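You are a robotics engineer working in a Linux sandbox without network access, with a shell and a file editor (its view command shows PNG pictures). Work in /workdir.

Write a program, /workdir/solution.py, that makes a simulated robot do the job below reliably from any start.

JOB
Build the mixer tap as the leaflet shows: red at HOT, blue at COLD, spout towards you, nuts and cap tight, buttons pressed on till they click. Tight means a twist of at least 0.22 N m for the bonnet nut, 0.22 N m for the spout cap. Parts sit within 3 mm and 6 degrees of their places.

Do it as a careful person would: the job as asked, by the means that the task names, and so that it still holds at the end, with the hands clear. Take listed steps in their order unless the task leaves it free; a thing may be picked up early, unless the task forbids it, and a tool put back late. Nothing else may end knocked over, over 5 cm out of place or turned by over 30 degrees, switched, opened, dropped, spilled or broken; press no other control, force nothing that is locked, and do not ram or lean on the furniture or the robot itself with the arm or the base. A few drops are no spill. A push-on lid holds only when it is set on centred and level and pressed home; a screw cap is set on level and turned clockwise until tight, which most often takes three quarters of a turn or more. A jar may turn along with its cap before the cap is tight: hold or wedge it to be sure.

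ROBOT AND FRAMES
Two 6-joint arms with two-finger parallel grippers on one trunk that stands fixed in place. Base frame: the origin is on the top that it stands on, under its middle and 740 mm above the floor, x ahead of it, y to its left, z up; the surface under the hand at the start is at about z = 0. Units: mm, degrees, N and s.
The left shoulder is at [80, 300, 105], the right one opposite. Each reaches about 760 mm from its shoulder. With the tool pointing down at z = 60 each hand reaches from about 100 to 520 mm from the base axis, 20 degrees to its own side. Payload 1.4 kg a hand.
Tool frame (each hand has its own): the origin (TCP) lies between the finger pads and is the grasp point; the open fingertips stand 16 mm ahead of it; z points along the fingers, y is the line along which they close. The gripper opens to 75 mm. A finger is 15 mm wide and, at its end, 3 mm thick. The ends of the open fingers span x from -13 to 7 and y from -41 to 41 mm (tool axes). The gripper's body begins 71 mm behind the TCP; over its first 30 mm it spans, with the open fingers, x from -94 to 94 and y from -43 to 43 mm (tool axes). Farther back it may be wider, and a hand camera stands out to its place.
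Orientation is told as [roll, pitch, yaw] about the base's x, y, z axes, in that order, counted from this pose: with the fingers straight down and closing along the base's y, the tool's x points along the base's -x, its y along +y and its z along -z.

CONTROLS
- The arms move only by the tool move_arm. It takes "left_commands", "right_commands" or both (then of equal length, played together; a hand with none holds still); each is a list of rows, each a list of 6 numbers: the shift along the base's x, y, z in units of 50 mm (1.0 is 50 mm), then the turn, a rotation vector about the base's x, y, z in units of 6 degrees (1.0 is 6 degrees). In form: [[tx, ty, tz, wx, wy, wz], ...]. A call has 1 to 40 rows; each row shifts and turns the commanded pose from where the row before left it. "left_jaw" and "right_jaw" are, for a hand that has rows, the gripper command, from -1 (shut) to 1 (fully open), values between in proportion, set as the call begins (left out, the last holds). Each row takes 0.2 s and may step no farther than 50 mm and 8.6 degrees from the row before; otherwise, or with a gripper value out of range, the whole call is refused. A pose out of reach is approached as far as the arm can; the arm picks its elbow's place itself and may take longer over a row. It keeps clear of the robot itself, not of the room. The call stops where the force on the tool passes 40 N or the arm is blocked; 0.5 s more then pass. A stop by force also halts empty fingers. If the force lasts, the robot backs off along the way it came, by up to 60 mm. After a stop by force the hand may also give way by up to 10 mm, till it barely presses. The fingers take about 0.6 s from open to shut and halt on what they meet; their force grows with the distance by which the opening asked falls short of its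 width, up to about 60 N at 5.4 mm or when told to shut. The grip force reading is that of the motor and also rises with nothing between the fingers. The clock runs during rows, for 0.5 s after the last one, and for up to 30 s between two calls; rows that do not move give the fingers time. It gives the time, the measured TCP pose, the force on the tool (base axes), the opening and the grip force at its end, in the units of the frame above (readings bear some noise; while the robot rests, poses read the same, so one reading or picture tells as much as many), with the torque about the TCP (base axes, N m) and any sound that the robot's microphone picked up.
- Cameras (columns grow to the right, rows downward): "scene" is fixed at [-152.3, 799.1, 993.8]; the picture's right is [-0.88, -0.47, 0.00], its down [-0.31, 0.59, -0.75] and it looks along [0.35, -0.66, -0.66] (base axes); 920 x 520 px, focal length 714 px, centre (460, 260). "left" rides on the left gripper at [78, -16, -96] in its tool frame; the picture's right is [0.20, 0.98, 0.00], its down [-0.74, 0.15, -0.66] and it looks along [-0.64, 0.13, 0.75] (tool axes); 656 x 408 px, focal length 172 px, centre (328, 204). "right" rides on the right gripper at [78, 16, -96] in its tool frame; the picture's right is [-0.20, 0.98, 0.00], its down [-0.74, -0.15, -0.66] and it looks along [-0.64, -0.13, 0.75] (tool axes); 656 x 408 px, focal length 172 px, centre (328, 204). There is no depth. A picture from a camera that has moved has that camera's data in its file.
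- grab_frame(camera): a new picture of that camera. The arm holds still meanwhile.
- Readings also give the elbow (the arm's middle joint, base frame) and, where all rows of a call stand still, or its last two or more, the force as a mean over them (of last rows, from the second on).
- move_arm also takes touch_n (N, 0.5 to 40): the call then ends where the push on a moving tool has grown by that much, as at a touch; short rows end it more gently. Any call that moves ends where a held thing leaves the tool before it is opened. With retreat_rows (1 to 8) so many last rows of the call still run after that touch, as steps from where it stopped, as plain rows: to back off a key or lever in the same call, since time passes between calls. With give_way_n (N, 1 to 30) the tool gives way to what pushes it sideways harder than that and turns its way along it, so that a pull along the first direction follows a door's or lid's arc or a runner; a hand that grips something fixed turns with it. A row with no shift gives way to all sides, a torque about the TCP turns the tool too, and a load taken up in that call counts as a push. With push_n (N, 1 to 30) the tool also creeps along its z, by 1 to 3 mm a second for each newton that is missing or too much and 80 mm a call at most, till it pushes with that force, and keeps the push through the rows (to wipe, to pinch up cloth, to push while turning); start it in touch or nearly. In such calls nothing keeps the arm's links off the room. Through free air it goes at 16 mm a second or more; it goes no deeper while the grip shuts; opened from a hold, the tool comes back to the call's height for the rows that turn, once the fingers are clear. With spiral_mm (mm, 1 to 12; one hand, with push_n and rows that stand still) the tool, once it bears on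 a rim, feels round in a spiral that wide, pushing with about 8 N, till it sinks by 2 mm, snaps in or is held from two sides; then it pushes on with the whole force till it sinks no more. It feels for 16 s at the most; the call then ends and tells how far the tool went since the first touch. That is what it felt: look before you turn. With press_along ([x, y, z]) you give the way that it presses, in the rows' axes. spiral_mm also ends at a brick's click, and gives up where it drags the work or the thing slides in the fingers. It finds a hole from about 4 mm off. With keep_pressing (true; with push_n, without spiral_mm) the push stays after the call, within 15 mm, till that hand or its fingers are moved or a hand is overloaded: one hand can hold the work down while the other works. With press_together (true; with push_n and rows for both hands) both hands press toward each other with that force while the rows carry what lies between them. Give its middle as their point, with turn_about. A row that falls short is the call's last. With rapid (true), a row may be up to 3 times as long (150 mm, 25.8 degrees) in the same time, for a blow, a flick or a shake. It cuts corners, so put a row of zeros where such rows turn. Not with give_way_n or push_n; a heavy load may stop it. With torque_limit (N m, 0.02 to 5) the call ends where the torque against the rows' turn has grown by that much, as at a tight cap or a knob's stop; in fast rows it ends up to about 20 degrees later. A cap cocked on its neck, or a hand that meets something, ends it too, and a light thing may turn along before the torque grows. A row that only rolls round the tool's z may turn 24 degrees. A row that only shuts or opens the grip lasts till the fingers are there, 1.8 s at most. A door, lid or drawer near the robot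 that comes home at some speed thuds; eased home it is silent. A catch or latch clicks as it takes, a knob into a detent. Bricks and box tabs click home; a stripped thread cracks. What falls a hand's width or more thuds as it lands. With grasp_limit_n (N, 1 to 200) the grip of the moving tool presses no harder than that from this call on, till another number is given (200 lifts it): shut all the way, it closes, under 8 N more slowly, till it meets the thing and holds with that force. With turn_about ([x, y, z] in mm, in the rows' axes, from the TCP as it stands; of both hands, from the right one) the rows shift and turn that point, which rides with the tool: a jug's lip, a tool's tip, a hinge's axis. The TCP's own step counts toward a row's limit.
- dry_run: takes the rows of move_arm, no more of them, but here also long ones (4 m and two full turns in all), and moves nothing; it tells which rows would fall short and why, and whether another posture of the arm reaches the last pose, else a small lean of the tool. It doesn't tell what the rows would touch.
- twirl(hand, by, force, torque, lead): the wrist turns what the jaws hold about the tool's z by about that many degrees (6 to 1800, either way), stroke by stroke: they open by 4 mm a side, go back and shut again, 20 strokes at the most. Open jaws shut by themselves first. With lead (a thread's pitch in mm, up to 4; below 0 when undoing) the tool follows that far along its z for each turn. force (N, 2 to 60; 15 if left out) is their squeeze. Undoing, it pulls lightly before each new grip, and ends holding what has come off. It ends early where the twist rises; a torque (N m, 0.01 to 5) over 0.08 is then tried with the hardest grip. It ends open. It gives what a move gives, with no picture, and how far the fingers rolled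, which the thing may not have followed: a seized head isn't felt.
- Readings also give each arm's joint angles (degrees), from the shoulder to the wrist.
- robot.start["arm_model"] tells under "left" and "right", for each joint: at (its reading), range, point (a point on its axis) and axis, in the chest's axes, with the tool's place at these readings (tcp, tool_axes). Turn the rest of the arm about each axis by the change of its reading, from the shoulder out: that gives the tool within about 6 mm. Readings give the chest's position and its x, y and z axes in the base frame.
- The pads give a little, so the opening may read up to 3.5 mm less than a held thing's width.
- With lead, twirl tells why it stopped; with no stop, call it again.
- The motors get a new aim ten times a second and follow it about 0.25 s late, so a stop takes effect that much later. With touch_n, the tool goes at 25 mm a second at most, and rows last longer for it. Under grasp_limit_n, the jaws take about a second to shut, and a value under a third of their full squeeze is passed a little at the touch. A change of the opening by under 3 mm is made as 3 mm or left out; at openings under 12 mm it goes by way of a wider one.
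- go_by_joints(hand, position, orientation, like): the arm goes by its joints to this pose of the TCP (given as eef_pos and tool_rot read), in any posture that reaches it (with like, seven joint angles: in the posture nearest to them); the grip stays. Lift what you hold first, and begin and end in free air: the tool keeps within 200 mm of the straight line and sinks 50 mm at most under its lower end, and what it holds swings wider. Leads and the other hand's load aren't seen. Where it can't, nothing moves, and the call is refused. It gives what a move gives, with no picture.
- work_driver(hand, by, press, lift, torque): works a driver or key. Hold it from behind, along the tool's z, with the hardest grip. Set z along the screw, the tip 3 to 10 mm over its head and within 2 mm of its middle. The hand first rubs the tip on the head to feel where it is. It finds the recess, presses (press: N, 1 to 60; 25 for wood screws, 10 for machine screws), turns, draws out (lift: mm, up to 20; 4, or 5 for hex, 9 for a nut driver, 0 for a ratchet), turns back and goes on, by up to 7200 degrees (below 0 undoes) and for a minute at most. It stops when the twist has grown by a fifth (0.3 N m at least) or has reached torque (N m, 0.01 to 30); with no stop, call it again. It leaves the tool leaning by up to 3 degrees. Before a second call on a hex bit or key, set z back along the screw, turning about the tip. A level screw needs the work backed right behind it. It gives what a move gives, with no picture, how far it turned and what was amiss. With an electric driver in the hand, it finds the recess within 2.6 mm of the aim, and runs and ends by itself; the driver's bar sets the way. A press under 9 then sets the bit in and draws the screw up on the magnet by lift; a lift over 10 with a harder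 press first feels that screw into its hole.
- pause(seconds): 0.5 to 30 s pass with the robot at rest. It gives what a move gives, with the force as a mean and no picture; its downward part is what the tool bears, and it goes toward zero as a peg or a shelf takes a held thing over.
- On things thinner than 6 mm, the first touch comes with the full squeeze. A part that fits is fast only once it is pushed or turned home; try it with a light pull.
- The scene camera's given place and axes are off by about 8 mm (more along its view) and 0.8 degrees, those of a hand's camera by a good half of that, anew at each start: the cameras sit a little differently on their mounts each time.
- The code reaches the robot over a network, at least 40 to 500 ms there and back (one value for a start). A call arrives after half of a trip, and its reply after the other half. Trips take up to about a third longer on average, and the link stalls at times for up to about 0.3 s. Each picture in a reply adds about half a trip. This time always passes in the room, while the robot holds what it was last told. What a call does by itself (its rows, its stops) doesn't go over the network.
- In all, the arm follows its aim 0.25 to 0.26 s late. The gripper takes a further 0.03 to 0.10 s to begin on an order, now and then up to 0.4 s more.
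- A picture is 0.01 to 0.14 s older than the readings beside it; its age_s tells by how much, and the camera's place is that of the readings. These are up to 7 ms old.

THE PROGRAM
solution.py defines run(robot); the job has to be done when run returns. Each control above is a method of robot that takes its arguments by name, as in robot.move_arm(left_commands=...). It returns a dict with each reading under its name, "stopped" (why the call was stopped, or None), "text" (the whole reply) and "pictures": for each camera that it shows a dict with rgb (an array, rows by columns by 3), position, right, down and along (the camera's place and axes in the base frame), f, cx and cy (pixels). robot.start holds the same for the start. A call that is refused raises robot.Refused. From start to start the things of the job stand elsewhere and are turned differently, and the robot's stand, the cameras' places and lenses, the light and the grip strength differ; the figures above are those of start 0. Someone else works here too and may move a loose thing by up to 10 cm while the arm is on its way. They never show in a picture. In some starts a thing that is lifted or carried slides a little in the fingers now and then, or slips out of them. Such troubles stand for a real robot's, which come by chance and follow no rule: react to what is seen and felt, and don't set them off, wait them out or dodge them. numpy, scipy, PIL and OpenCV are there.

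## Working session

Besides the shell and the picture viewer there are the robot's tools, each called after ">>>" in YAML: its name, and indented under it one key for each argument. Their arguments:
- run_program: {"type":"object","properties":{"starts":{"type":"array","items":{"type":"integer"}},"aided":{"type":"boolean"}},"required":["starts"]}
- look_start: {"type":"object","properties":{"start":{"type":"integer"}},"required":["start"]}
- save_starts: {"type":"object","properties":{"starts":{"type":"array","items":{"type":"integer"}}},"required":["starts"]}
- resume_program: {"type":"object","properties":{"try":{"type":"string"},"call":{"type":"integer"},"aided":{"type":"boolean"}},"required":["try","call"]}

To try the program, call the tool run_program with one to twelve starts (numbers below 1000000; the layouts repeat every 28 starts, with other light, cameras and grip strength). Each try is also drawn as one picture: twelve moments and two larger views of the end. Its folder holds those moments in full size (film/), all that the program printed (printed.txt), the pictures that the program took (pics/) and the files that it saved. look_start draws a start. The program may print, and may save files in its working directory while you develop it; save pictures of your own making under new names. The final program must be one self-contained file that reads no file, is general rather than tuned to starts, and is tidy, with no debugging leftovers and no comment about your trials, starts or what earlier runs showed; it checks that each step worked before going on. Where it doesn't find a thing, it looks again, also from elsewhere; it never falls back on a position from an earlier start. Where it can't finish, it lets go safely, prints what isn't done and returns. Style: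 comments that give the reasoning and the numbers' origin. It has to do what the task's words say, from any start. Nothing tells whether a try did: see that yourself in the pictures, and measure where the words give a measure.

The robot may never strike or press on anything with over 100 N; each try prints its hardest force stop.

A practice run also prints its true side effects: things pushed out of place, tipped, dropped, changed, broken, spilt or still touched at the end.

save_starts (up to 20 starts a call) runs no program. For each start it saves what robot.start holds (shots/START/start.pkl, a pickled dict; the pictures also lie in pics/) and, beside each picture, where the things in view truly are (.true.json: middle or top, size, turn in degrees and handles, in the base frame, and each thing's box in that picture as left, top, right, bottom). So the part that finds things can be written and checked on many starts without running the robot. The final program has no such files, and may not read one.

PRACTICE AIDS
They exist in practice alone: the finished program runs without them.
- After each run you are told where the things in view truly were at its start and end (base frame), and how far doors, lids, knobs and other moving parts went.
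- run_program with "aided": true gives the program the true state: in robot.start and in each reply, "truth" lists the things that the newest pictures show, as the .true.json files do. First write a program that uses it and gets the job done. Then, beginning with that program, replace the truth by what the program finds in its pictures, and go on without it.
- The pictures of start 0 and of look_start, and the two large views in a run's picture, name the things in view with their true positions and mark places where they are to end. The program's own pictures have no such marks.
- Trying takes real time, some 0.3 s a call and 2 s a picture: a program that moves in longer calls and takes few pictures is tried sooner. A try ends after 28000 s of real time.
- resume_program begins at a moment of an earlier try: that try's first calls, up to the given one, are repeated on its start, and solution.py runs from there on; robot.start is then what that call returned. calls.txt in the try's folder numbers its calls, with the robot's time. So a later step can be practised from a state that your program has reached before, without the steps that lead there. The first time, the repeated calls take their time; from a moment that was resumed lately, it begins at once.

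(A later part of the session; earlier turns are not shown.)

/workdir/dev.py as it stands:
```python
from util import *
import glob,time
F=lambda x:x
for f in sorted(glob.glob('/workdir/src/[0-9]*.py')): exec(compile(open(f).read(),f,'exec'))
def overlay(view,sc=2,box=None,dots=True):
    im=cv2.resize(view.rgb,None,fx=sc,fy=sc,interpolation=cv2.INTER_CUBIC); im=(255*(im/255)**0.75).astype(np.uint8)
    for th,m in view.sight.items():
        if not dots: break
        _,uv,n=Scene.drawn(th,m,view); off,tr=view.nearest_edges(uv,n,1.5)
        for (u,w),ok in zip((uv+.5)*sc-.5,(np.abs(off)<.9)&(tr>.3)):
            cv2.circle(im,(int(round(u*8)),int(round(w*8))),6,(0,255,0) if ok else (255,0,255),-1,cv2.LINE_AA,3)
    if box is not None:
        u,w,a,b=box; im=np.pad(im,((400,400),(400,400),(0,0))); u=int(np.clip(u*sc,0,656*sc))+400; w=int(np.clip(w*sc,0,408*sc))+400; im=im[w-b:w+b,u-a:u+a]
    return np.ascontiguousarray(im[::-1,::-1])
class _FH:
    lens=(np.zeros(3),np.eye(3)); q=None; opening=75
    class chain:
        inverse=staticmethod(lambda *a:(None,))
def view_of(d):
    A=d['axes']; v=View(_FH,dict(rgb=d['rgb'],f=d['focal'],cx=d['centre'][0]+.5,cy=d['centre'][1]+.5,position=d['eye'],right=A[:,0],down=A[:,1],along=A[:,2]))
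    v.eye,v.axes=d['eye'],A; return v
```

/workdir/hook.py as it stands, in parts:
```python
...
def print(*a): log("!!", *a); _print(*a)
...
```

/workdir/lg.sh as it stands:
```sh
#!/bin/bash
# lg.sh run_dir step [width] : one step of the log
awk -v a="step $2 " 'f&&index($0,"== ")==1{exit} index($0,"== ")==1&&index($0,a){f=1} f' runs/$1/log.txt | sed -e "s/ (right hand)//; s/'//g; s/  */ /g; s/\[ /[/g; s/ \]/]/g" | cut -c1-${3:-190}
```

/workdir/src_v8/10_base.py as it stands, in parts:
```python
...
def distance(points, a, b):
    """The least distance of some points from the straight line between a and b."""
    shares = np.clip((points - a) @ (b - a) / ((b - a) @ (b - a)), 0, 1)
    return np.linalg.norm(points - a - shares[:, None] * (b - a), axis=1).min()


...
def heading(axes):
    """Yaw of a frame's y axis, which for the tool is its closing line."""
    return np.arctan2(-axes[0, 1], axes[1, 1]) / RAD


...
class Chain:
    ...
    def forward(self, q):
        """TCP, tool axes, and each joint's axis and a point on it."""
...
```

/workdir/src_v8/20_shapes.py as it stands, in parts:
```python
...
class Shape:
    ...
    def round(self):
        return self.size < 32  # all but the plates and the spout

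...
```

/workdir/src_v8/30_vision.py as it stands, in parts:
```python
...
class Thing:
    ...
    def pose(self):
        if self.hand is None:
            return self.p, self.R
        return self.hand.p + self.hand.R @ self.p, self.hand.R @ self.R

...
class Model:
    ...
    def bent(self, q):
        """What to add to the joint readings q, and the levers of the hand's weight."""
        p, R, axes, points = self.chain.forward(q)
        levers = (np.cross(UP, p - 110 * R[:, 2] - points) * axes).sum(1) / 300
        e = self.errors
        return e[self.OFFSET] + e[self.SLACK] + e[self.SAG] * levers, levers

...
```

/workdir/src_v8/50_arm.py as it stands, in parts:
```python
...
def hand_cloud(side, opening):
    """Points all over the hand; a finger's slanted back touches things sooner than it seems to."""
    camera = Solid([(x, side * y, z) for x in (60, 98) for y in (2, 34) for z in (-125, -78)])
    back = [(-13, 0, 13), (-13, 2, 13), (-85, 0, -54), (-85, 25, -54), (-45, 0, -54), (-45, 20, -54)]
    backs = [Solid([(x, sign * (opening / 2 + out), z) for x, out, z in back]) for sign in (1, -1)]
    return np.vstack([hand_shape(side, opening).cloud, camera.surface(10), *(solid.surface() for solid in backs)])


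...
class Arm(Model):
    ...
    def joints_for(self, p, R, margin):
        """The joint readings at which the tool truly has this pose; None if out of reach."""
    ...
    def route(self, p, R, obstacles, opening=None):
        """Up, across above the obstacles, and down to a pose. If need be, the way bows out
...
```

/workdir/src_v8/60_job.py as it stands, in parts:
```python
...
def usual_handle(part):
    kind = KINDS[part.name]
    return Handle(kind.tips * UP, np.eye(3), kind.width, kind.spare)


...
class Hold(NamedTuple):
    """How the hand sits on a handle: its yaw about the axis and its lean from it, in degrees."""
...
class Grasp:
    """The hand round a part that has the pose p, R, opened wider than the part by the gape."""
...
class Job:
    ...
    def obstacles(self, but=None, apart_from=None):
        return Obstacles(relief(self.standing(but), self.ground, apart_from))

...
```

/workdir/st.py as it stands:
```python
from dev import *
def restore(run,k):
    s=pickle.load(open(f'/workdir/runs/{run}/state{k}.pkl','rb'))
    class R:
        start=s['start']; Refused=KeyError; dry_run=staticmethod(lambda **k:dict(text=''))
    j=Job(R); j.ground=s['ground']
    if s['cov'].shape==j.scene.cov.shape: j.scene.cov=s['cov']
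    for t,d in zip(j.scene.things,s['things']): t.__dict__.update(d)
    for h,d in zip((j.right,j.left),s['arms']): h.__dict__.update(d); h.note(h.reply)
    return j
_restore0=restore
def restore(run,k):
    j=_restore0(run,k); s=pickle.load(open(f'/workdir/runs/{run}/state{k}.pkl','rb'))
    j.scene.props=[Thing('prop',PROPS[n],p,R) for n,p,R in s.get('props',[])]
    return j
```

```bash
cd /workdir; cat runs/026_start179/printed.txt | tail -12; ./lg.sh 026_start179 14 260 | grep -v "PLAN.*None" | head -70
```

```text
Trouble: the valve seat was dropped on purpose.
Trouble: the bell cover was dropped on purpose.
Trouble: the tap knob was dropped on purpose.
Trouble: the cold button was dropped on purpose.
Trouble: the diverter was dropped on purpose.
Trouble: the right hand was stopped on its way (stopped in row 12 (right hand): the force on the tool passed its limit at 58 N (the readings are from after the stop); the commanded pose is now the measured one).
Trouble: the right hand was stopped on its way (stopped in row 5 (right hand): the force on the tool passed its limit at 50 N (the readings are from after the stop); the commanded pose is now the measured one).
The tap is built.
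== diverter 0.0 step 14 call 740 real 1382s
 PLAN left diverter [205. 188.5 5.7] -> [240. 0. -0.] cost 15 tips [0. 0. 16.] take 325 0 put 270 0.0 tilt 0 2.8s
 PLAN right diverter [205. 188.5 5.7] -> [240. 0. -0.] cost 40 tips [0. 0. 16.] take 110 50 put 60 50.0 tilt 0 5.9s
 1419 #749 r travel/park 14 tcp [-98.9 -112.4 159.5] F [0. 0.3 0.4] w 50.0 g 0.2
 1423 #751 l travel/travel 19 {left_jaw: -0.01} tcp [-116.1 375.3 57.3] F [0.2 -0.2 0.5] w 37.1 g 0.1
 LOOK 234 take/approach diverter sup 0.83 at [-117.6 376. 5.7] tilt [0. 0.] hd -0.1 sw 0.32 
 1425 #753 l take/approach 4 tcp [-115.4 376.6 40.1] F [0.8 -0.8 0.9] w 37.1 g 0.0
 LOOK 235 take/approach diverter sup 0.88 at [-117.6 376.1 5.7] tilt [0. 0.] hd -0.1 sw 0.33 
 1426 #755 l approach/settle 3 tcp [-116.6 376.7 37.7] F [0.9 1. 0.4] w 37.1 g 0.0
 1428 #756 l approach/settle 3 tcp [-116.2 376.8 37.5] F [-1. -0.3 0.1] w 37.1 g 0.1
 1429 #757 l approach/settle 3 tcp [-116.4 376.2 37.5] F [0.9 0.1 0.2] w 37.1 g 0.0
 1431 #758 l take/take 5 {grasp_limit_n: 40, left_jaw: -1.0} tcp [-116.4 376.2 37.5] F [0. -0.2 -1.2] w 13.6 g 36.7
 1432 #759 l take/take 4 tcp [-116.9 376.6 52.8] F [-0.7 0.8 -1.2] w 13.6 g 36.2 foot [-117.7 377.1 21.]
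 LOOK 236 take/take diverter sup 0.91 at [-117.3 377.9 21.1] tilt [0.7 -0.4] hd 0.0 sw 0.18 inhand [0.8 0.6 31.6] -0.7 
 1434 #762 l set_down/travel 5 tcp [-117.6 377.6 80.8] F [0. 0.2 -0.3] w 13.6 g 36.4 foot [-118. 378.6 49.2]
 DROP diverter [204.5 191. 49.2]
 1436 #763 l set_down/travel 4 {left_jaw: -0.45} tcp [-107.3 329.5 83.1] F [-0.5 1. -0.4] w 20.6 g 0.0 foot [-107.2 330.1 51.5]
!! Trouble: the diverter was dropped on purpose.
 1440 #764 l travel/travel 18 {left_jaw: 1.0} tcp [-122.3 343.9 151.4] F [-0.7 1. -1.9] w 74.6 g 0.1
 LOOK 237 <genexpr>/view_from 
 1445 #766 l travel/travel 16 {left_jaw: 1.0} tcp [-121.3 341.6 148.2] F [-0.2 0.4 -0.9] w 74.6 g 0.1
 LOOK 238 <genexpr>/view_from 
 1449 #768 l travel/travel 17 {left_jaw: 1.0} tcp [-120.9 342.3 148.3] F [-0.1 -1.6 -1.3] w 74.6 g 0.1
 LOOK 239 <genexpr>/view_from 
 SEEK 8 diverter [216. 142.7 51.5] 130 [237, 238, 239]
 FALLEN 3 0.74 [235. 192.2 24.5] axis [0.76, -0.64, 0.11] hd -73 5s
 PLAN left diverter [234.7 192.4 24.4] -> [240. 0. 0.] cost 43 tips [0. 0. 16.] take 35 55 put 15 42.67671492733261 tilt 12 0.8s
 PLAN right diverter [234.7 192.4 24.4] -> [240. 0. 0.] cost 50 tips [0. 0. 16.] take 215 -35 put 195 -22.67671492733261 tilt -12 2.6s
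 1459 #770 l travel/travel 18 {left_jaw: -0.33} tcp [-65.2 357.9 56.9] F [0.1 -0.2 1.5] w 26.6 g 0.1
 LOOK 240 take/approach diverter sup 0.93 at [-88. 379.7 24.3] tilt [43.5 -36.8] hd -44.3 sw 0.04 
 1460 #772 l approach/settle 3 tcp [-66.5 358.2 55.7] F [0.5 -1. -0.5] w 26.6 g 0.1
 1462 #773 l take/approach 5 tcp [-65.7 358.8 40.4] F [0.7 -0.3 -0.6] w 26.6 g 0.1
 LOOK 241 take/approach diverter sup 0.9 at [-88. 379.7 24.1] tilt [43.5 -36.7] hd -44.4 sw 0.01 
 1463 #775 l approach/settle 3 tcp [-65.1 359.7 37.9] F [0. -0.1 1.1] w 26.6 g 0.1
 1464 #776 l approach/settle 3 tcp [-65.3 359.2 37.] F [0.4 -0.3 0.4] w 26.6 g 0.1
 1465 #777 l approach/settle 3 tcp [-66.6 360.7 35.7] F [1.2 -1.1 0.] w 26.6 g 0.0
 1467 #778 l take/take 5 {grasp_limit_n: 40, left_jaw: -1.0} tcp [-65.9 360.6 35.7] F [0.6 -0.2 -0.2] w 13.6 g 38.7
 1469 #779 l take/take 4 tcp [-66. 360.3 48.5] F [0.3 -0.1 -0.8] w 13.6 g 39.0 foot [-87.9 379.6 36.9]
 LOOK 242 take/take diverter sup 0.93 at [-87.4 380.1 36.9] tilt [43.5 -36.6] hd -44.9 sw -0.16 inhand [19.7 0.2 24.1] -53.8 
 1473 #781 l travel/travel 18 tcp [-87.1 189.5 43.9] F [-0.1 0.7 1.2] w 13.6 g 39.2 foot [-86.4 188.7 12.8]
 LOOK 243 move_aside/set_down diverter sup 0.93 at [-85.8 188.4 14.9] tilt [5.3 -8.9] hd -93.0 sw -0.56 inhand [18.9 0.3 23.7] -52.0 {bell cover: 0.21}
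 1475 #783 l set_down/settle 3 tcp [-85.8 187.4 38.1] F [-1.1 -0.1 0.1] w 13.6 g 38.7 foot [-85.3 186.7 7.8]
 1476 #784 l set_down/touch 6 {touch_n: 6} tcp [-86.1 187.9 34.] F [0.4 0.7 2.2] w 13.6 g 38.7 foot [-85.7 187.4 3.6] stopped in row 5 (left hand): TOUCH
 1478 #785 l set_down/let_go 4 {left_jaw: -0.33} tcp [-86.7 188.8 33.2] F [0.2 0.1 -0.4] w 25.6 g 0.0
 1479 #786 l let_go/withdraw 5 tcp [-86.3 189. 50.1] F [0.1 -0.2 -0.7] w 25.6 g 0.0
 LOOK 244 move_aside/set_down diverter sup 0.9 at [-86.3 187.8 0.] tilt [0. 0.] hd -93.6 sw -0.34 {bonnet nut: 0.12}
 1485 #789 l travel/park 24 tcp [-110.7 598.9 165.1] F [-0.8 0.3 -0.4] w 25.6 g 0.1
 1491 #791 r travel/travel 25 {right_jaw: 1.0} tcp [-96.4 170.7 149.6] F [-1.2 -2.2 -0.9] w 75.0 g 0.0
 LOOK 245 <genexpr>/view_from {tap knob: 0.36}
 1495 #793 r travel/travel 16 {right_jaw: 1.0} tcp [-95.6 170.4 149.3] F [-1.5 -0.7 -1.] w 75.0 g 0.1
 LOOK 246 <genexpr>/view_from 
 1499 #795 r travel/travel 16 {right_jaw: 1.0} tcp [-95.5 169.3 149.] F [0.1 0.6 1.2] w 75.0 g 0.0
 LOOK 247 <genexpr>/view_from {bell cover: 0.38}
 SEEK 9 diverter [238.9 0.7 0.] 130 [245, 246, 247]
 FALLEN 3 0.85 [238.6 1. 28.4] axis [0.0, 0.0, -1.0] hd -180 4s
 PLAN right diverter [238.9 1.1 0.] -> [327.9 -185.9 95.] cost 10 tips [0. 0. 16.] take 60 5 put 20 5.0 tilt 0 0.4s
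 1507 #797 r travel/travel 18 {right_jaw: -0.01} tcp [-87.1 188.1 52.5] F [0.3 -0.7 0.5] w 36.0 g 0.2
 LOOK 248 take/approach diverter sup 0.88 at [-86.4 188.2 0.] tilt [-0. -0.] hd 0.0 sw -0.36 {tap knob: 0.38}
 1508 #799 r take/approach 4 tcp [-86.9 188.8 35.8] F [-0.5 -0.5 -0.9] w 36.0 g 0.1
 LOOK 249 take/approach diverter sup 0.93 at [-86.4 188.4 0.1] tilt [-0. -0.] hd 0.0 sw -0.37 {bonnet nut: 0.17}
 1510 #801 r approach/settle 3 tcp [-86.7 188.1 33.6] F [0.4 0.9 1.] w 36.0 g 0.0
 1511 #802 r approach/settle 3 tcp [-87. 187.2 32.9] F [-0.8 -0.1 0.5] w 36.0 g 0.0
 1513 #803 r take/take 5 {grasp_limit_n: 40, right_jaw: -1.0} tcp [-87.3 186.9 32.8] F [2. 1.5 3.7] w 13.6 g 37.8
 1515 #804 r take/take 4 tcp [-87. 186.2 45.4] F [-0.2 -0.6 -0.3] w 13.6 g 37.6 foot [-86.4 187.5 12.6]
 LOOK 250 take/take diverter sup 0.84 at [-87.3 188.2 12.4] tilt [0.8 0.4] hd 0.0 sw -0.46 inhand [1.1 -0.3 32.7] -5.3 
 1518 #806 r travel/travel 15 tcp [-1. 0.7 158.3] F [-2. -0.3 -0.3] w 13.6 g 37.9 foot [1.1 1. 125.7]
 LOOK 251 place/insert diverter sup 0.75 at [0.9 1.7 125.7] tilt [0.1 -0.] hd -39.6 sw -0.46 inhand [1.2 -0.2 32.8] -5.6 
 1520 #808 r align/settle 3 tcp [-1.2 0.1 144.] F [1.5 0.8 0.7] w 13.6 g 37.8 foot [0.9 0.5 111.3]
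 1521 #809 r align/settle 3 tcp [-1.6 -0.3 144.3] F [0.8 -0.1 -0.6] w 13.6 g 38.0 foot [0.5 0.1 111.6]
 LOOK 252 insert/align diverter sup 0.96 at [0.1 0.1 111.4] tilt [0.2 -0.] hd -39.4 sw -0.44 inhand [1.3 -0.2 32.8] -5.8 
```

```bash
cd /workdir; ./lg.sh 026_start186 16 460 | sed -n 10,20p; echo; ./lg.sh 026_start179 14 330 | grep -v "PLAN.*None" | sed -n '70,120p' | grep -v settle; grep -n "58 N\|50 N" runs/026_start179/log.txt | cut -c1-200
```

```text
 LOOK 231 take/take spout sup 0.62 at [154. -245.4 22.8] tilt [1.1 0.3] hd -4.2 sw 0.01 inhand [1.7 -0.1 20.] -1.9 
 1380 #729 r travel/travel 19 tcp [4.3 4. 145.9] F [1. -0.2 -2.2] w 39.4 g 51.7 foot [3.5 3.5 125.8]
 LOOK 232 place/insert spout sup 0.57 at [7.8 5.5 125.8] tilt [-12.3 -4.6] hd 5.7 sw -0.08 inhand [-2. -0. 21.] 10.7 {base plate: 0.26}
 1382 #731 r align/settle 6 tcp [7.1 2.9 131.3] F [-1.2 0.1 0.5] w 39.4 g 51.6 foot [5.9 2.5 110.3]
 1384 #732 r align/settle 3 tcp [2.6 1.9 131.] F [3.7 1.4 5.4] w 39.4 g 52.2 foot [1.1 1.3 110.]
 LOOK 233 insert/align spout sup 0.71 at [2.2 0.9 110.3] tilt [-0.8 -0.3] hd -0.3 sw -0.16 inhand [-1.8 -0.1 20.9] 10.5 {base plate: 0.1}
 1386 #734 r align/settle 3 tcp [2.2 1.1 129.] F [1.1 0.7 -1.1] w 39.4 g 52.0 foot [0.4 0.4 108.1]
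 1386 #735 r align/settle 3 tcp [2.1 1.1 129.] F [1. 0.5 -0.9] w 39.4 g 52.3 foot [0.4 0.4 108.1] right hand out of reach, approached as far as the arm can: row 1 (row 1: joint 4 at its end (1 is at the shoulder); short by 3.0 mm and 1.0 degrees)
!! Trouble: the right hand was stopped on its way (out of reach).
!! Trouble: the right hand cannot reach [473. -432. 58.].
!! Trouble: the right hand cannot reach [473. -432. 58.].

 LOOK 252 insert/align diverter sup 0.96 at [0.1 0.1 111.4] tilt [0.2 -0.] hd -39.4 sw -0.44 inhand [1.3 -0.2 32.8] -5.8 
 1523 #811 r insert/touch 6 {touch_n: 10} tcp [-2.2 -0.1 127.] F [1. 1. 3.] w 13.6 g 37.2 foot [-0.1 0.4 94.2]
 LOOK 253 insert/arrived diverter sup 0.8 at [0.1 0.1 94.2] tilt [0.1 -0.2] hd -39.5 sw -0.44 inhand [1.3 -0.2 32.8] -5.9 
 1525 #813 r place/let_go 4 {right_jaw: -0.33} tcp [-2.1 -1. 127.] F [1.1 0.3 0.8] w 25.6 g 0.0
 1526 #814 r let_go/withdraw 5 tcp [-2.4 -1.7 133.9] F [-1. 0.5 0.3] w 25.6 g 0.1
 LOOK 254 mount/place diverter sup 1.0 at [-0. 0.3 80.5] tilt [-0. 0.2] hd -39.5 sw -0.44 
964:  1618 #900 r travel/travel 16 {'right_jaw': 0.65} tcp [-145.1 -149.4   67.4] F [3.9 0.4 4.8] w 61.8 g 0.0 stopped in row 12 (right hand): the force on the tool passed its limit at 58 N (the readi
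965:!! Trouble: the right hand was stopped on its way (stopped in row 12 (right hand): the force on the tool passed its limit at 58 N (the readings are from after the stop); the commanded pose is now 
972:  1622 #911 r travel/travel 9 {'right_jaw': 0.65} tcp [-148.5 -160.8   69.3] F [ 3.2 -1.6  4.2] w 61.8 g 0.2 stopped in row 5 (right hand): the force on the tool passed its limit at 50 N (the read
973:!! Trouble: the right hand was stopped on its way (stopped in row 5 (right hand): the force on the tool passed its limit at 50 N (the readings are from after the stop); the commanded pose is now t
```

```bash
cd /workdir; sed -n 955,990p runs/026_start179/log.txt | cut -c1-330; cat runs/026_start179/calls.txt | sed -n 898,902p | cut -c1-300; ls runs/026_start179 | head -50
```

```text
  1610 #889 r insert/touch 7 {'touch_n': 10} tcp [  0.2   0.5 108.2] F [1.6 0.9 8.6] w 39.8 g 37.1 foot [ 0.4  0.2 90.9]
  LOOK 278 insert/arrived bearing ring sup 0.77 at [ 0.2 -0.3 91.4] tilt [-0.3 -0.1] hd 40.9 sw -0.07 inhand [ 0.  -0.3 17.4] -0.1 
  1612 #891 r place/let_go 4 {'right_jaw': 0.37} tcp [ -0.   -0.5 107.8] F [-0.6  0.9  0.8] w 50.8 g 0.0
  1614 #892 r let_go/withdraw 5  tcp [ -1.4  -0.4 126.4] F [-1.  -0.3 -0.8] w 50.8 g 0.1
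  LOOK 279 mount/place bearing ring sup 0.77 at [-0.2 -0.  92.5] tilt [-0.7 -0.4] hd 40.9 sw -0.02 
== spout cap 0.0 step 18 call 893 real 1560s
  DRY 62 2 [ 139.5 -381.5   19.5] right hand would fall short: row 3, 4 (row 3: the arm would meet the robot's body; short by 9.0 mm and 0.0 degrees; no clear posture reaches the last pose from here; it does with the tool turned by [-3.0, 29.0, -5.0] degrees about the base axes)
  DRY 63 2 [ 139.4 -381.5   19.5] right hand would fall short: row 3, 4 (row 3: the arm would meet the robot's body; short by 8.0 mm and 0.0 degrees; no clear posture reaches the last pose from here; it does with the tool turned by [-5.0, 29.0, -5.0] degrees about the base axes)
  PLAN right spout cap [ 141.8 -385.6   -0.4] -> [ 327.9 -185.9  105.9] cost 16 tips [0. 0. 3.] take 10 -5 put 320 -5.0 tilt 0 2.6s
  1618 #900 r travel/travel 16 {'right_jaw': 0.65} tcp [-145.1 -149.4   67.4] F [3.9 0.4 4.8] w 61.8 g 0.0 stopped in row 12 (right hand): the force on the tool passed its limit at 58 N (the readings are from after the stop)
!! Trouble: the right hand was stopped on its way (stopped in row 12 (right hand): the force on the tool passed its limit at 58 N (the readings are from after the stop); the commanded pose is now the measured one).
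  DRY 67 2 [ 141.2 -382.3   19.5] right hand would fall short: row 3, 4 (row 3: the arm would meet the robot's body; short by 6.0 mm and 0.0 degrees; another posture of the arm reaches the last pose)
  DRY 68 2 [ 141.1 -382.2   19.5] right hand would fall short: row 3, 4 (row 3: the arm would meet the robot's body; short by 7.0 mm and 0.0 degrees; no clear posture reaches the last pose from here; it does with the tool turned by [-15.0, 2.0, 3.0] degrees about the base axes)
  DRY 69 2 [ 141.  -382.1   19.5] right hand would fall short: row 3, 4 (row 3: the arm would meet the robot's body; short by 7.0 mm and 0.0 degrees; no clear posture reaches the last pose from here; it does with the tool turned by [-11.0, 11.0, 0.0] degrees about the base axes)
  DRY 71 2 [ 139.5 -381.5   19.5] right hand would fall short: row 3, 4 (row 3: the arm would meet the robot's body; short by 14.0 mm and 0.0 degrees; no clear posture reaches the last pose from here)
  DRY 72 2 [ 139.4 -381.5   19.5] right hand would fall short: row 3, 4 (row 3: the arm would meet the robot's body; short by 14.0 mm and 0.0 degrees; no clear posture reaches the last pose from here)
  PLAN right spout cap [ 141.8 -385.6   -0.4] -> [ 327.9 -185.9  105.9] cost 21 tips [0. 0. 3.] take 10 -5 put 320 -5.0 tilt 0 4.1s
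  1622 #911 r travel/travel 9 {'right_jaw': 0.65} tcp [-148.5 -160.8   69.3] F [ 3.2 -1.6  4.2] w 61.8 g 0.2 stopped in row 5 (right hand): the force on the tool passed its limit at 50 N (the readings are from after the stop)
!! Trouble: the right hand was stopped on its way (stopped in row 5 (right hand): the force on the tool passed its limit at 50 N (the readings are from after the stop); the commanded pose is now the measured one).
  DRY 77 2 [ 141.2 -382.3   19.5] right hand would fall short: row 3, 4 (row 3: the arm would meet the robot's body; short by 6.0 mm and 0.0 degrees; no clear posture reaches the last pose from here; it does with the tool turned by [-14.0, 3.0, 3.0] degrees about the base axes)
  DRY 78 2 [ 141.1 -382.2   19.5] right hand would fall short: row 3, 4 (row 3: the arm would meet the robot's body; short by 7.0 mm and 0.0 degrees; no clear posture reaches the last pose from here; it does with the tool turned by [-10.0, 11.0, 0.0] degrees about the base axes)
  DRY 79 2 [ 141.  -382.1   19.5] right hand would fall short: row 3, 4 (row 3: the arm would meet the robot's body; short by 8.0 mm and 0.0 degrees; no clear posture reaches the last pose from here; it does with the tool turned by [-11.0, 11.0, 0.0] degrees about the base axes)
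  DRY 81 2 [ 139.5 -381.5   19.5] right hand would fall short: row 3, 4 (row 3: the arm would meet the robot's body; short by 16.0 mm and 0.0 degrees; no clear posture reaches the last pose from here)
  DRY 82 2 [ 139.4 -381.5   19.5] right hand would fall short: row 3, 4 (row 3: the arm would meet the robot's body; short by 14.0 mm and 0.0 degrees; no clear posture reaches the last pose from here)
  PLAN right spout cap [ 141.8 -385.6   -0.4] -> [ 327.9 -185.9  105.9] cost 23 tips [0. 0. 3.] take 35 -15 put 300 -15.0 tilt 0 3.7s
  1627 #922 r travel/travel 11 {'right_jaw': 0.65} tcp [-185.6 -196.1   44.2] F [ 1.   0.2 -0.1] w 61.8 g 0.2
  LOOK 280 take/approach spout cap sup 0.86 at [-188.9 -197.1   -0.4] tilt [0. 0.] hd -0.3 sw -0.07 
  1629 #924 r take/approach 5  tcp [-185.9 -195.9   21.6] F [0.4 0.5 0.1] w 61.8 g 0.1
  LOOK 281 take/approach spout cap sup 0.86 at [-188.9 -197.1   -0.4] tilt [0. 0.] hd -0.3 sw -0.06 
  1630 #926 r approach/settle 3  tcp [-187.2 -195.8   19.4] F [ 0.7 -0.1  0.7] w 61.8 g 0.1
  1632 #927 r take/take 5 {'grasp_limit_n': 40, 'right_jaw': -1.0} tcp [-187.7 -196.    19.4] F [-0.5  0.5  0.1] w 39.4 g 37.5
  1634 #928 r take/take 4  tcp [-188.6 -195.9   34. ] F [ 0.   0.5 -0.8] w 39.4 g 39.1 foot [-189.8 -196.8   14.1]
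  LOOK 282 take/take spout cap sup 0.88 at [-190.2 -197.4   14.7] tilt [-1.5 -0.9] hd -0.3 sw 0.01 inhand [-3.  -0.3 19.6] 16.5 
  1639 #931 r travel/travel 22  tcp [  2.4  -3.7 137.3] F [-0.9  0.2 -0.6] w 39.4 g 38.8 foot [  0.8  -1.5 117.6]
  LOOK 283 place/insert spout cap sup 0.72 at [  0.7  -3.8 117.1] tilt [-1.   1.9] hd -93.7 sw -0.02 inhand [-3.3 -0.3 19.5] 18.0 
  1641 #933 r align/settle 3  tcp [  3.6  -3.2 132.4] F [-0.2 -0.3  0.7] w 39.4 g 39.0 foot [  2.1  -0.9 112.8]
898 1614.9 s dry_run
899 1615.2 s dry_run
900 1618.5 s move_arm
901 1618.7 s dry_run
902 1619.0 s dry_run
calls.txt
film
film.png
ground.png
log.txt
ov
pics
printed.txt
seek1.pkl
seek2.pkl
seek3.pkl
seek4.pkl
seek5.pkl
seek6.pkl
seek7.pkl
seek8.pkl
seek9.pkl
solution.py
state0.pkl
state1.pkl
state10.pkl
state11.pkl
state12.pkl
state13.pkl
state14.pkl
state15.pkl
state16.pkl
state17.pkl
state18.pkl
state2.pkl
state3.pkl
state4.pkl
state5.pkl
state6.pkl
state7.pkl
state8.pkl
state9.pkl
state_seek1.pkl
state_seek2.pkl
state_seek3.pkl
state_seek4.pkl
state_seek5.pkl
state_seek6.pkl
state_seek7.pkl
state_seek8.pkl
state_seek9.pkl
```

```bash
cd /workdir; export OMP_NUM_THREADS=1; cat > t32.py <<'E'
from st import *
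j=restore('026_start179',18)
cap=j.parts[-1]; arm=j.right
print(cap.p, cap.laid[0], arm.p, heading(arm.R))
hold=Hold(usual_handle(cap),10,-5)
around=j.around(cap,hold.handle)
g=Grasp(arm,cap,cap.p,cap.R,hold,around,22)
way=arm.route(*g.pose(g.hover),j.obstacles(),g.opening)
for p,R in way:
    q=arm.joints_for(p,R,-2)
    at,tool,axes,(base,shoulder,elbow,pitch,yaw,_)=arm.chain.forward(q)
    pts=hand_cloud(arm.side,62)@tool.T+at
    print(p.round(),round(heading(R)),q.round(),'sh %.0f ua %.0f'%(distance(pts,shoulder*(1,1,0),shoulder),distance(pts,shoulder,elbow)), 'pitch',pitch.round(), 'lowest', pts[:,2].min().round())
print(base,shoulder,elbow)
E
python3 t32.py; ls runs/026_start179/film
```

```text
[ 141.8 -385.6   -0.4] [ 141.4 -385.9   -0. ] [ 327.1 -186.3  126.1] 15.895400871635252
[ 327. -186.  135.] 16 [22. 15. 86. 82. 93.  6.] sh 206 ua 127 pitch [ 376. -172.  373.] lowest 118.0
[ 327. -186.  135.] 16 [22. 15. 86. 82. 93.  6.] sh 206 ua 127 pitch [ 376. -172.  373.] lowest 118.0
[ 309. -206.  142.] 15 [20. 10. 90. 83. 93.  4.] sh 191 ua 118 pitch [ 360. -192.  379.] lowest 125.0
[ 290. -226.  143.] 15 [17.  6. 96. 83. 93.  3.] sh 175 ua 111 pitch [ 344. -211.  379.] lowest 125.0
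[ 272. -246.  143.] 14 [ 14.   1. 101.  83.  93.   0.] sh 160 ua 99 pitch [ 328. -231.  379.] lowest 126.0
[ 253. -266.  132.] 13 [ 11.  -3. 107.  82.  93.  -3.] sh 139 ua 86 pitch [ 312. -251.  368.] lowest 116.0
[ 235. -286.  112.] 13 [  7.  -7. 116.  78.  93.  -6.] sh 112 ua 70 pitch [ 296. -271.  347.] lowest 96.0
[ 216. -306.   93.] 12 [  2. -11. 123.  74.  93. -10.] sh 86 ua 51 pitch [ 280. -292.  327.] lowest 77.0
[ 198. -326.   69.] 12 [ -3. -13. 131.  70.  94. -15.] sh 59 ua 33 pitch [ 264. -312.  303.] lowest 54.0
[ 180. -346.   61.] 11 [-10. -16. 135.  69.  94. -21.] sh 55 ua 32 pitch [ 247. -333.  295.] lowest 46.0
[ 161. -365.   61.] 10 [-18. -19. 137.  70.  95. -28.] sh 61 ua 45 pitch [ 230. -354.  294.] lowest 47.0
[ 143. -385.   61.] 10 [-26. -21. 138.  71.  96. -36.] sh 54 ua 54 pitch [ 213. -375.  294.] lowest 48.0
[ 143. -385.   61.] 10 [-26. -21. 138.  71.  96. -36.] sh 54 ua 54 pitch [ 213. -375.  294.] lowest 48.0
[ 143. -385.   43.] 10 [-26. -20. 142.  66.  96. -36.] sh 53 ua 53 pitch [ 213. -375.  275.] lowest 29.0
[  59.8 -299.9   64.1] [  77.8 -308.7  105. ] [  -1.9 -269.6  353.7]
00_0s.png
01_52s.png
02_99s.png
03_159s.png
04_268s.png
05_428s.png
06_670s.png
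07_841s.png
08_1060s.png
09_1307s.png
10_1608s.png
11_1895s.png
```

```bash
cd /workdir; export OMP_NUM_THREADS=1; grep -n "class Model" -A75 src/30_vision.py | head -120; cat >> t32.py <<'E'
print()
for p,R in way:
    q=arm.joints_for(p,R,-2); q=q+arm.bent(q)[0]
    at,tool,axes,(base,shoulder,elbow,pitch,yaw,_)=arm.chain.forward(q)
    c=hand_cloud(arm.side,62); pts=c@tool.T+at
    d=np.linalg.norm((pts-shoulder)[:,:2],axis=1)+999*(pts[:,2]>140); i=d.argmin()
    print(p.round(),q.round(),'sh %.0f ua %.0f'%(distance(pts,shoulder*(1,1,0),shoulder),distance(pts,shoulder,elbow)), c[i].round(), (pts[i]-shoulder).round())
E
python3 t32.py | tail -9
```

```text
40:class Model:
41-    """How far an arm's readings are from the truth; the pictures teach it."""
42-    OFFSET, SLACK, SAG = slice(0, 6), slice(6, 12), slice(12, 18)
43-    SHIFT, TILT, MOUNT = slice(18, 21), slice(21, 23), slice(23, 29)
44-    # Spreads in mm and degrees, from fitting camera poses to pictures of known things.
45-    # Slack is the part of a joint's error that changes from move to move.
46-    PLAY = np.array([0.1, 0.12, 0.12, 0.25, 0.25, 0.25])
47-    SPREAD = np.r_[1, 1, 1.5, 2.5, 2.5, 2.5, PLAY, 0, 1, 1, 2, 2, 0, 7, 5, 4, 0.7, 1.2,
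48-                   4, 4, 4, 0.6, 0.6, 0.6]
49-
50-    def __init__(self, scene, start, name):
51-        self.name, self.side = name, 1 if name == "right" else -1
52-        self.chain = Chain(start["arm_model"][name], np.array(start["chest position"]))
53-        self.errors, self.slots = np.zeros(len(self.SPREAD)), scene.reserve(self.SPREAD)
54-        self.fingers = scene.add(name + " fingers", hand_shape(self.side, 75), swell=0)
55-        self.fingers.p, self.fingers.hand, self.fingers.loose = np.zeros(3), self, False
56-        # The position readings have a bias that the cameras' places have not.
57-        self.bias = np.zeros(3)
58-        self.note(start)
59-        picture, (p, R) = start["pictures"][name], self.read
60-        self.lens = np.array([78.3, 16.3 * self.side, -96]), R.T @ camera_axes(picture)
61-        self.bias = np.array(picture["position"]) - R @ self.lens[0] - p
62-        self.note(start)
63-        self.last_seen = self.q
64-        scene.hands.append(self)
65-
66-    def note(self, reply):
67-        """Takes over a reply's readings."""
68-        angles = Rotation.from_euler("xyz", reply[self.name + "_tool_rot"], degrees=True)
69-        self.read = np.array(reply[self.name + "_eef_pos"]) + self.bias, angles.as_matrix() @ TOOL_DOWN
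70-        listed = np.array(reply[self.name + "_joint angles"])[JOINTS]
71-        self.q = self.chain.inverse(*self.read, listed)[0]
72-        self.opening = reply[self.name + "_gripper_width"]
73-        self.finger_force = reply[self.name + "_finger_force"]
74-        self.force = np.array(reply[self.name + "_contact_force"])
75-        self.locate()
76-
77-    def bent(self, q):
78-        """What to add to the joint readings q, and the levers of the hand's weight."""
79-        p, R, axes, points = self.chain.forward(q)
80-        levers = (np.cross(UP, p - 110 * R[:, 2] - points) * axes).sum(1) / 300
81-        e = self.errors
82-        return e[self.OFFSET] + e[self.SLACK] + e[self.SAG] * levers, levers
83-
84-    def stand(self):
85-        """The turn and shift that take the arm's own frame to the world."""
86-        tilt, foot = turn(np.r_[self.errors[self.TILT], 0]), self.chain.points[0]
87-        return tilt, foot - tilt @ foot + self.errors[self.SHIFT]
88-
89-    def locate(self):
90-        """Works out the tool's true pose, and the motion that each error gives it."""
91-        bend, levers = self.bent(self.q)
92-        p, R, axes, points = self.chain.forward(self.q + bend)
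93-        tilt, shift = self.stand()
94-        self.p, self.R = tilt @ p + shift, tilt @ R
95-        joints = twists(axes, points + shift)
96-        self.motions = np.hstack([joints, joints, joints * levers,
97-                                  free_twists(self.chain.points[0])[:, :5], np.zeros((6, 6))])
98-
99-    def camera(self):
100-        mount = self.errors[self.MOUNT]
101-        return self.p + self.R @ (self.lens[0] + mount[:3]), self.R @ turn(mount[3:]) @ self.lens[1]
102-
103-
104-def camera_axes(picture):
105-    rough = np.array([picture["right"], picture["down"], picture["along"]]).T
106-    return Rotation.from_matrix(rough).as_matrix()
107-
108-
109-class View:
110-    """A hand camera's picture, prepared for finding edges."""
111-
112-    def __init__(self, hand, picture):
113-        self.hand, self.rgb, self.focal = hand, picture["rgb"], picture["f"]
114-        self.centre = np.array([picture["cx"], picture["cy"]]) - 0.5
115-        R = camera_axes(picture) @ hand.lens[1].T
[ 253. -266.  132.] [ 11.  -3. 108.  78.  90.  -3.] sh 136 ua 94 [ 8. 32. 15.] [164.  63.   6.]
[ 235. -286.  112.] [  7.  -7. 116.  74.  90.  -6.] sh 108 ua 77 [ 8. 32. 15.] [146.  44. -14.]
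[ 216. -306.   93.] [  2. -10. 124.  71.  90. -10.] sh 80 ua 57 [ 8. 32. 15.] [127.  26. -33.]
[ 198. -326.   69.] [ -4. -13. 131.  66.  91. -15.] sh 51 ua 37 [ 8. 32. 15.] [108.   9. -57.]
[ 180. -346.   61.] [-10. -16. 135.  65.  91. -21.] sh 44 ua 31 [ 79.  34. -78.] [ 28. -20.  35.]
[ 161. -365.   61.] [-18. -18. 137.  66.  92. -28.] sh 52 ua 43 [ 60.  34. -78.] [ 30. -33.  34.]
[ 143. -385.   61.] [-26. -20. 139.  67.  93. -36.] sh 62 ua 58 [ 60.  34. -78.] [ 13. -49.  35.]
[ 143. -385.   61.] [-26. -20. 139.  67.  93. -36.] sh 62 ua 58 [ 60.  34. -78.] [ 13. -49.  35.]
[ 143. -385.   43.] [-26. -19. 142.  62.  93. -36.] sh 53 ua 53 [ 60.  34. -78.] [ 13. -49.  16.]
```

View /workdir/runs/026_start179/film/10_1608s.png

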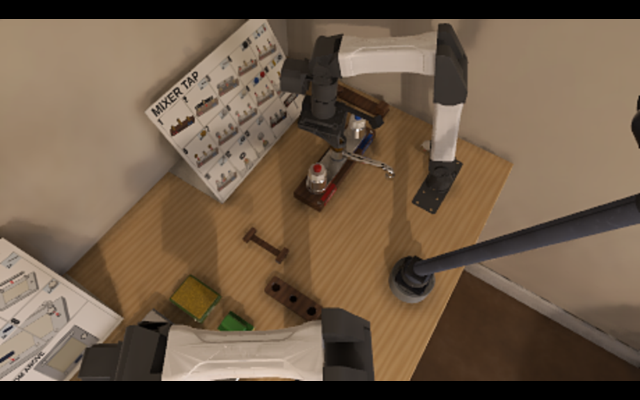

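```bash
cd /workdir; for r in runs/019_* runs/022_* runs/025_* runs/026_* runs/017_* runs/018_* runs/014_*; do grep -h "insert/arrived spout sup\|place/insert spout sup" $r/log.txt | head -1 | sed -e 's/.*tilt/tilt/; s/{.*//' | sed "s|^|$(basename $r) |"; done | awk '{print $1, $NF}' | tr '\n' ';' ; echo; grep -h "out of reach" runs/0{14,17,18,19,22,25,26}_*/log.txt | grep -v "^!!" | cut -c1-60,130-330 | head -20
```

```text
019_start115 7.4;019_start118 2.0;019_start119 0.2;019_start121 -15.6;019_start123 -0.4;019_start124 -15.2;019_start125 0.3;019_start126 -0.9;022_start140 -24.9;022_start141 -8.9;022_start142 -1.4;022_start144 2.4;022_start145 -5.0;022_start148 -3.9;022_start150 3.9;022_start155 -9.5;022_start156 -0.5;022_start157 3.9;022_start166 6.9;025_start169 -8.3;025_start170 -0.8;025_start175 -10.0;025_start177 -15.2;025_start180 -15.2;025_start181 2.4;026_start168 -9.3;026_start179 -0.6;026_start182 0.1;026_start184 7.5;026_start185 -0.9;026_start186 10.7;026_start187 -12.9;026_start188 -0.4;017_start45 5.4;017_start47 -15.1;017_start48 2.9;017_start52 -10.0;017_start67 -0.0;018_start46 -0.5;014_start32 -1.3;014_start33 -0.5;014_start36 -0.2;014_start37 -9.8;014_start38 -2.4;014_start39 -0.6;014_start41 3.7;014_start42 1.5;014_start43 -6.1;014_start44 5.8;
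  1335 #682 r approach/travel 13 {'right_jaw': 0.33} tcp [-1ach, approached as far as the arm can: row 3 (row 3: joint 4 at its end (1 is at the shoulder); short by 21.0 mm and 1.0 degrees) the right forearm leant on something, up to 151 N hardest press of base
  1149 #622 l approach/travel 37 {'left_jaw': 0.36} tcp [-14each, approached as far as the arm can: row 31 (row 31: the arm would meet the other arm; short by 23.0 mm and 2.0 degrees)
  1151 #623 l approach/travel 10 {'left_jaw': 0.36} tcp [-14each, approached as far as the arm can: row 3 (row 3: the arm would meet the other arm; short by 39.0 mm and 7.0 degrees)
  1154 #624 l approach/travel 10 {'left_jaw': 0.36} tcp [-14each, approached as far as the arm can: row 3 (row 3: the arm would meet the other arm; short by 42.0 mm and 7.0 degrees)
  1156 #625 l approach/travel 10 {'left_jaw': 0.36} tcp [-14each, approached as far as the arm can: row 3 (row 3: the arm would meet the other arm; short by 41.0 mm and 7.0 degrees)
  1159 #626 l approach/travel 10 {'left_jaw': 0.36} tcp [-14each, approached as far as the arm can: row 3 (row 3: the arm would meet the other arm; short by 40.0 mm and 7.0 degrees)
  1161 #627 l approach/travel 10 {'left_jaw': 0.36} tcp [-14each, approached as far as the arm can: row 3 (row 3: the arm would meet the other arm; short by 37.0 mm and 7.0 degrees)
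  1164 #628 l approach/travel 10 {'left_jaw': 0.36} tcp [-14each, approached as far as the arm can: row 3 (row 3: the arm would meet the other arm; short by 39.0 mm and 7.0 degrees)
  1166 #629 l approach/travel 10 {'left_jaw': 0.36} tcp [-14each, approached as far as the arm can: row 3 (row 3: the arm would meet the other arm; short by 38.0 mm and 7.0 degrees)
  221 #140 l travel/travel 14 {'left_jaw': -0.15} tcp [-148. approached as far as the arm can: row 7 (row 7: the arm would meet the robot's body; short by 23.0 mm and 4.0 degrees)
  1556 #764 r travel/travel 17  tcp [-165.9 -169.4   61.6] Fd out of reach, approached as far as the arm can: row 5 (row 5: the arm would meet the robot's body; short by 20.0 mm and 1.0 degrees)
  1650 #811 r travel/travel 14 {'right_jaw': 0.65} tcp [-176h, approached as far as the arm can: row 10 (row 10: the arm would meet the robot's body; short by 10.0 mm and 3.0 degrees)
  1654 #812 r travel/travel 14 {'right_jaw': 0.65} tcp [-187each, approached as far as the arm can: row 11 (row 11: the arm would meet the robot's body; short by 7.0 mm and 0.0 degrees)
  1656 #813 r travel/travel 10 {'right_jaw': 0.65} tcp [-187each, approached as far as the arm can: row 3 (row 3: the arm would meet the robot's body; short by 9.0 mm and 6.0 degrees)
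  1664 #814 r travel/travel 31 {'right_jaw': 0.33} tcp [-187each, approached as far as the arm can: row 27 (row 27: the arm would meet the robot's body; short by 7.0 mm and 0.0 degrees)
  1674 #817 r approach/settle 3  tcp [-181.4 -191.3   43.1] s far as the arm can: row 1 (row 1: the arm would meet the robot's body; short by 10.0 mm and 1.0 degrees)
  344 #203 l take/approach 4  tcp [-136.4  303.1   28.2] F [s the arm can: row 2 (row 2: the arm would meet the robot's body; short by 5.0 mm and 0.0 degrees)
  1386 #735 r align/settle 3  tcp [  2.1   1.1 129. ] F [ 1. reach, approached as far as the arm can: row 1 (row 1: joint 4 at its end (1 is at the shoulder); short by 3.0 mm and 1.0 degrees)
```

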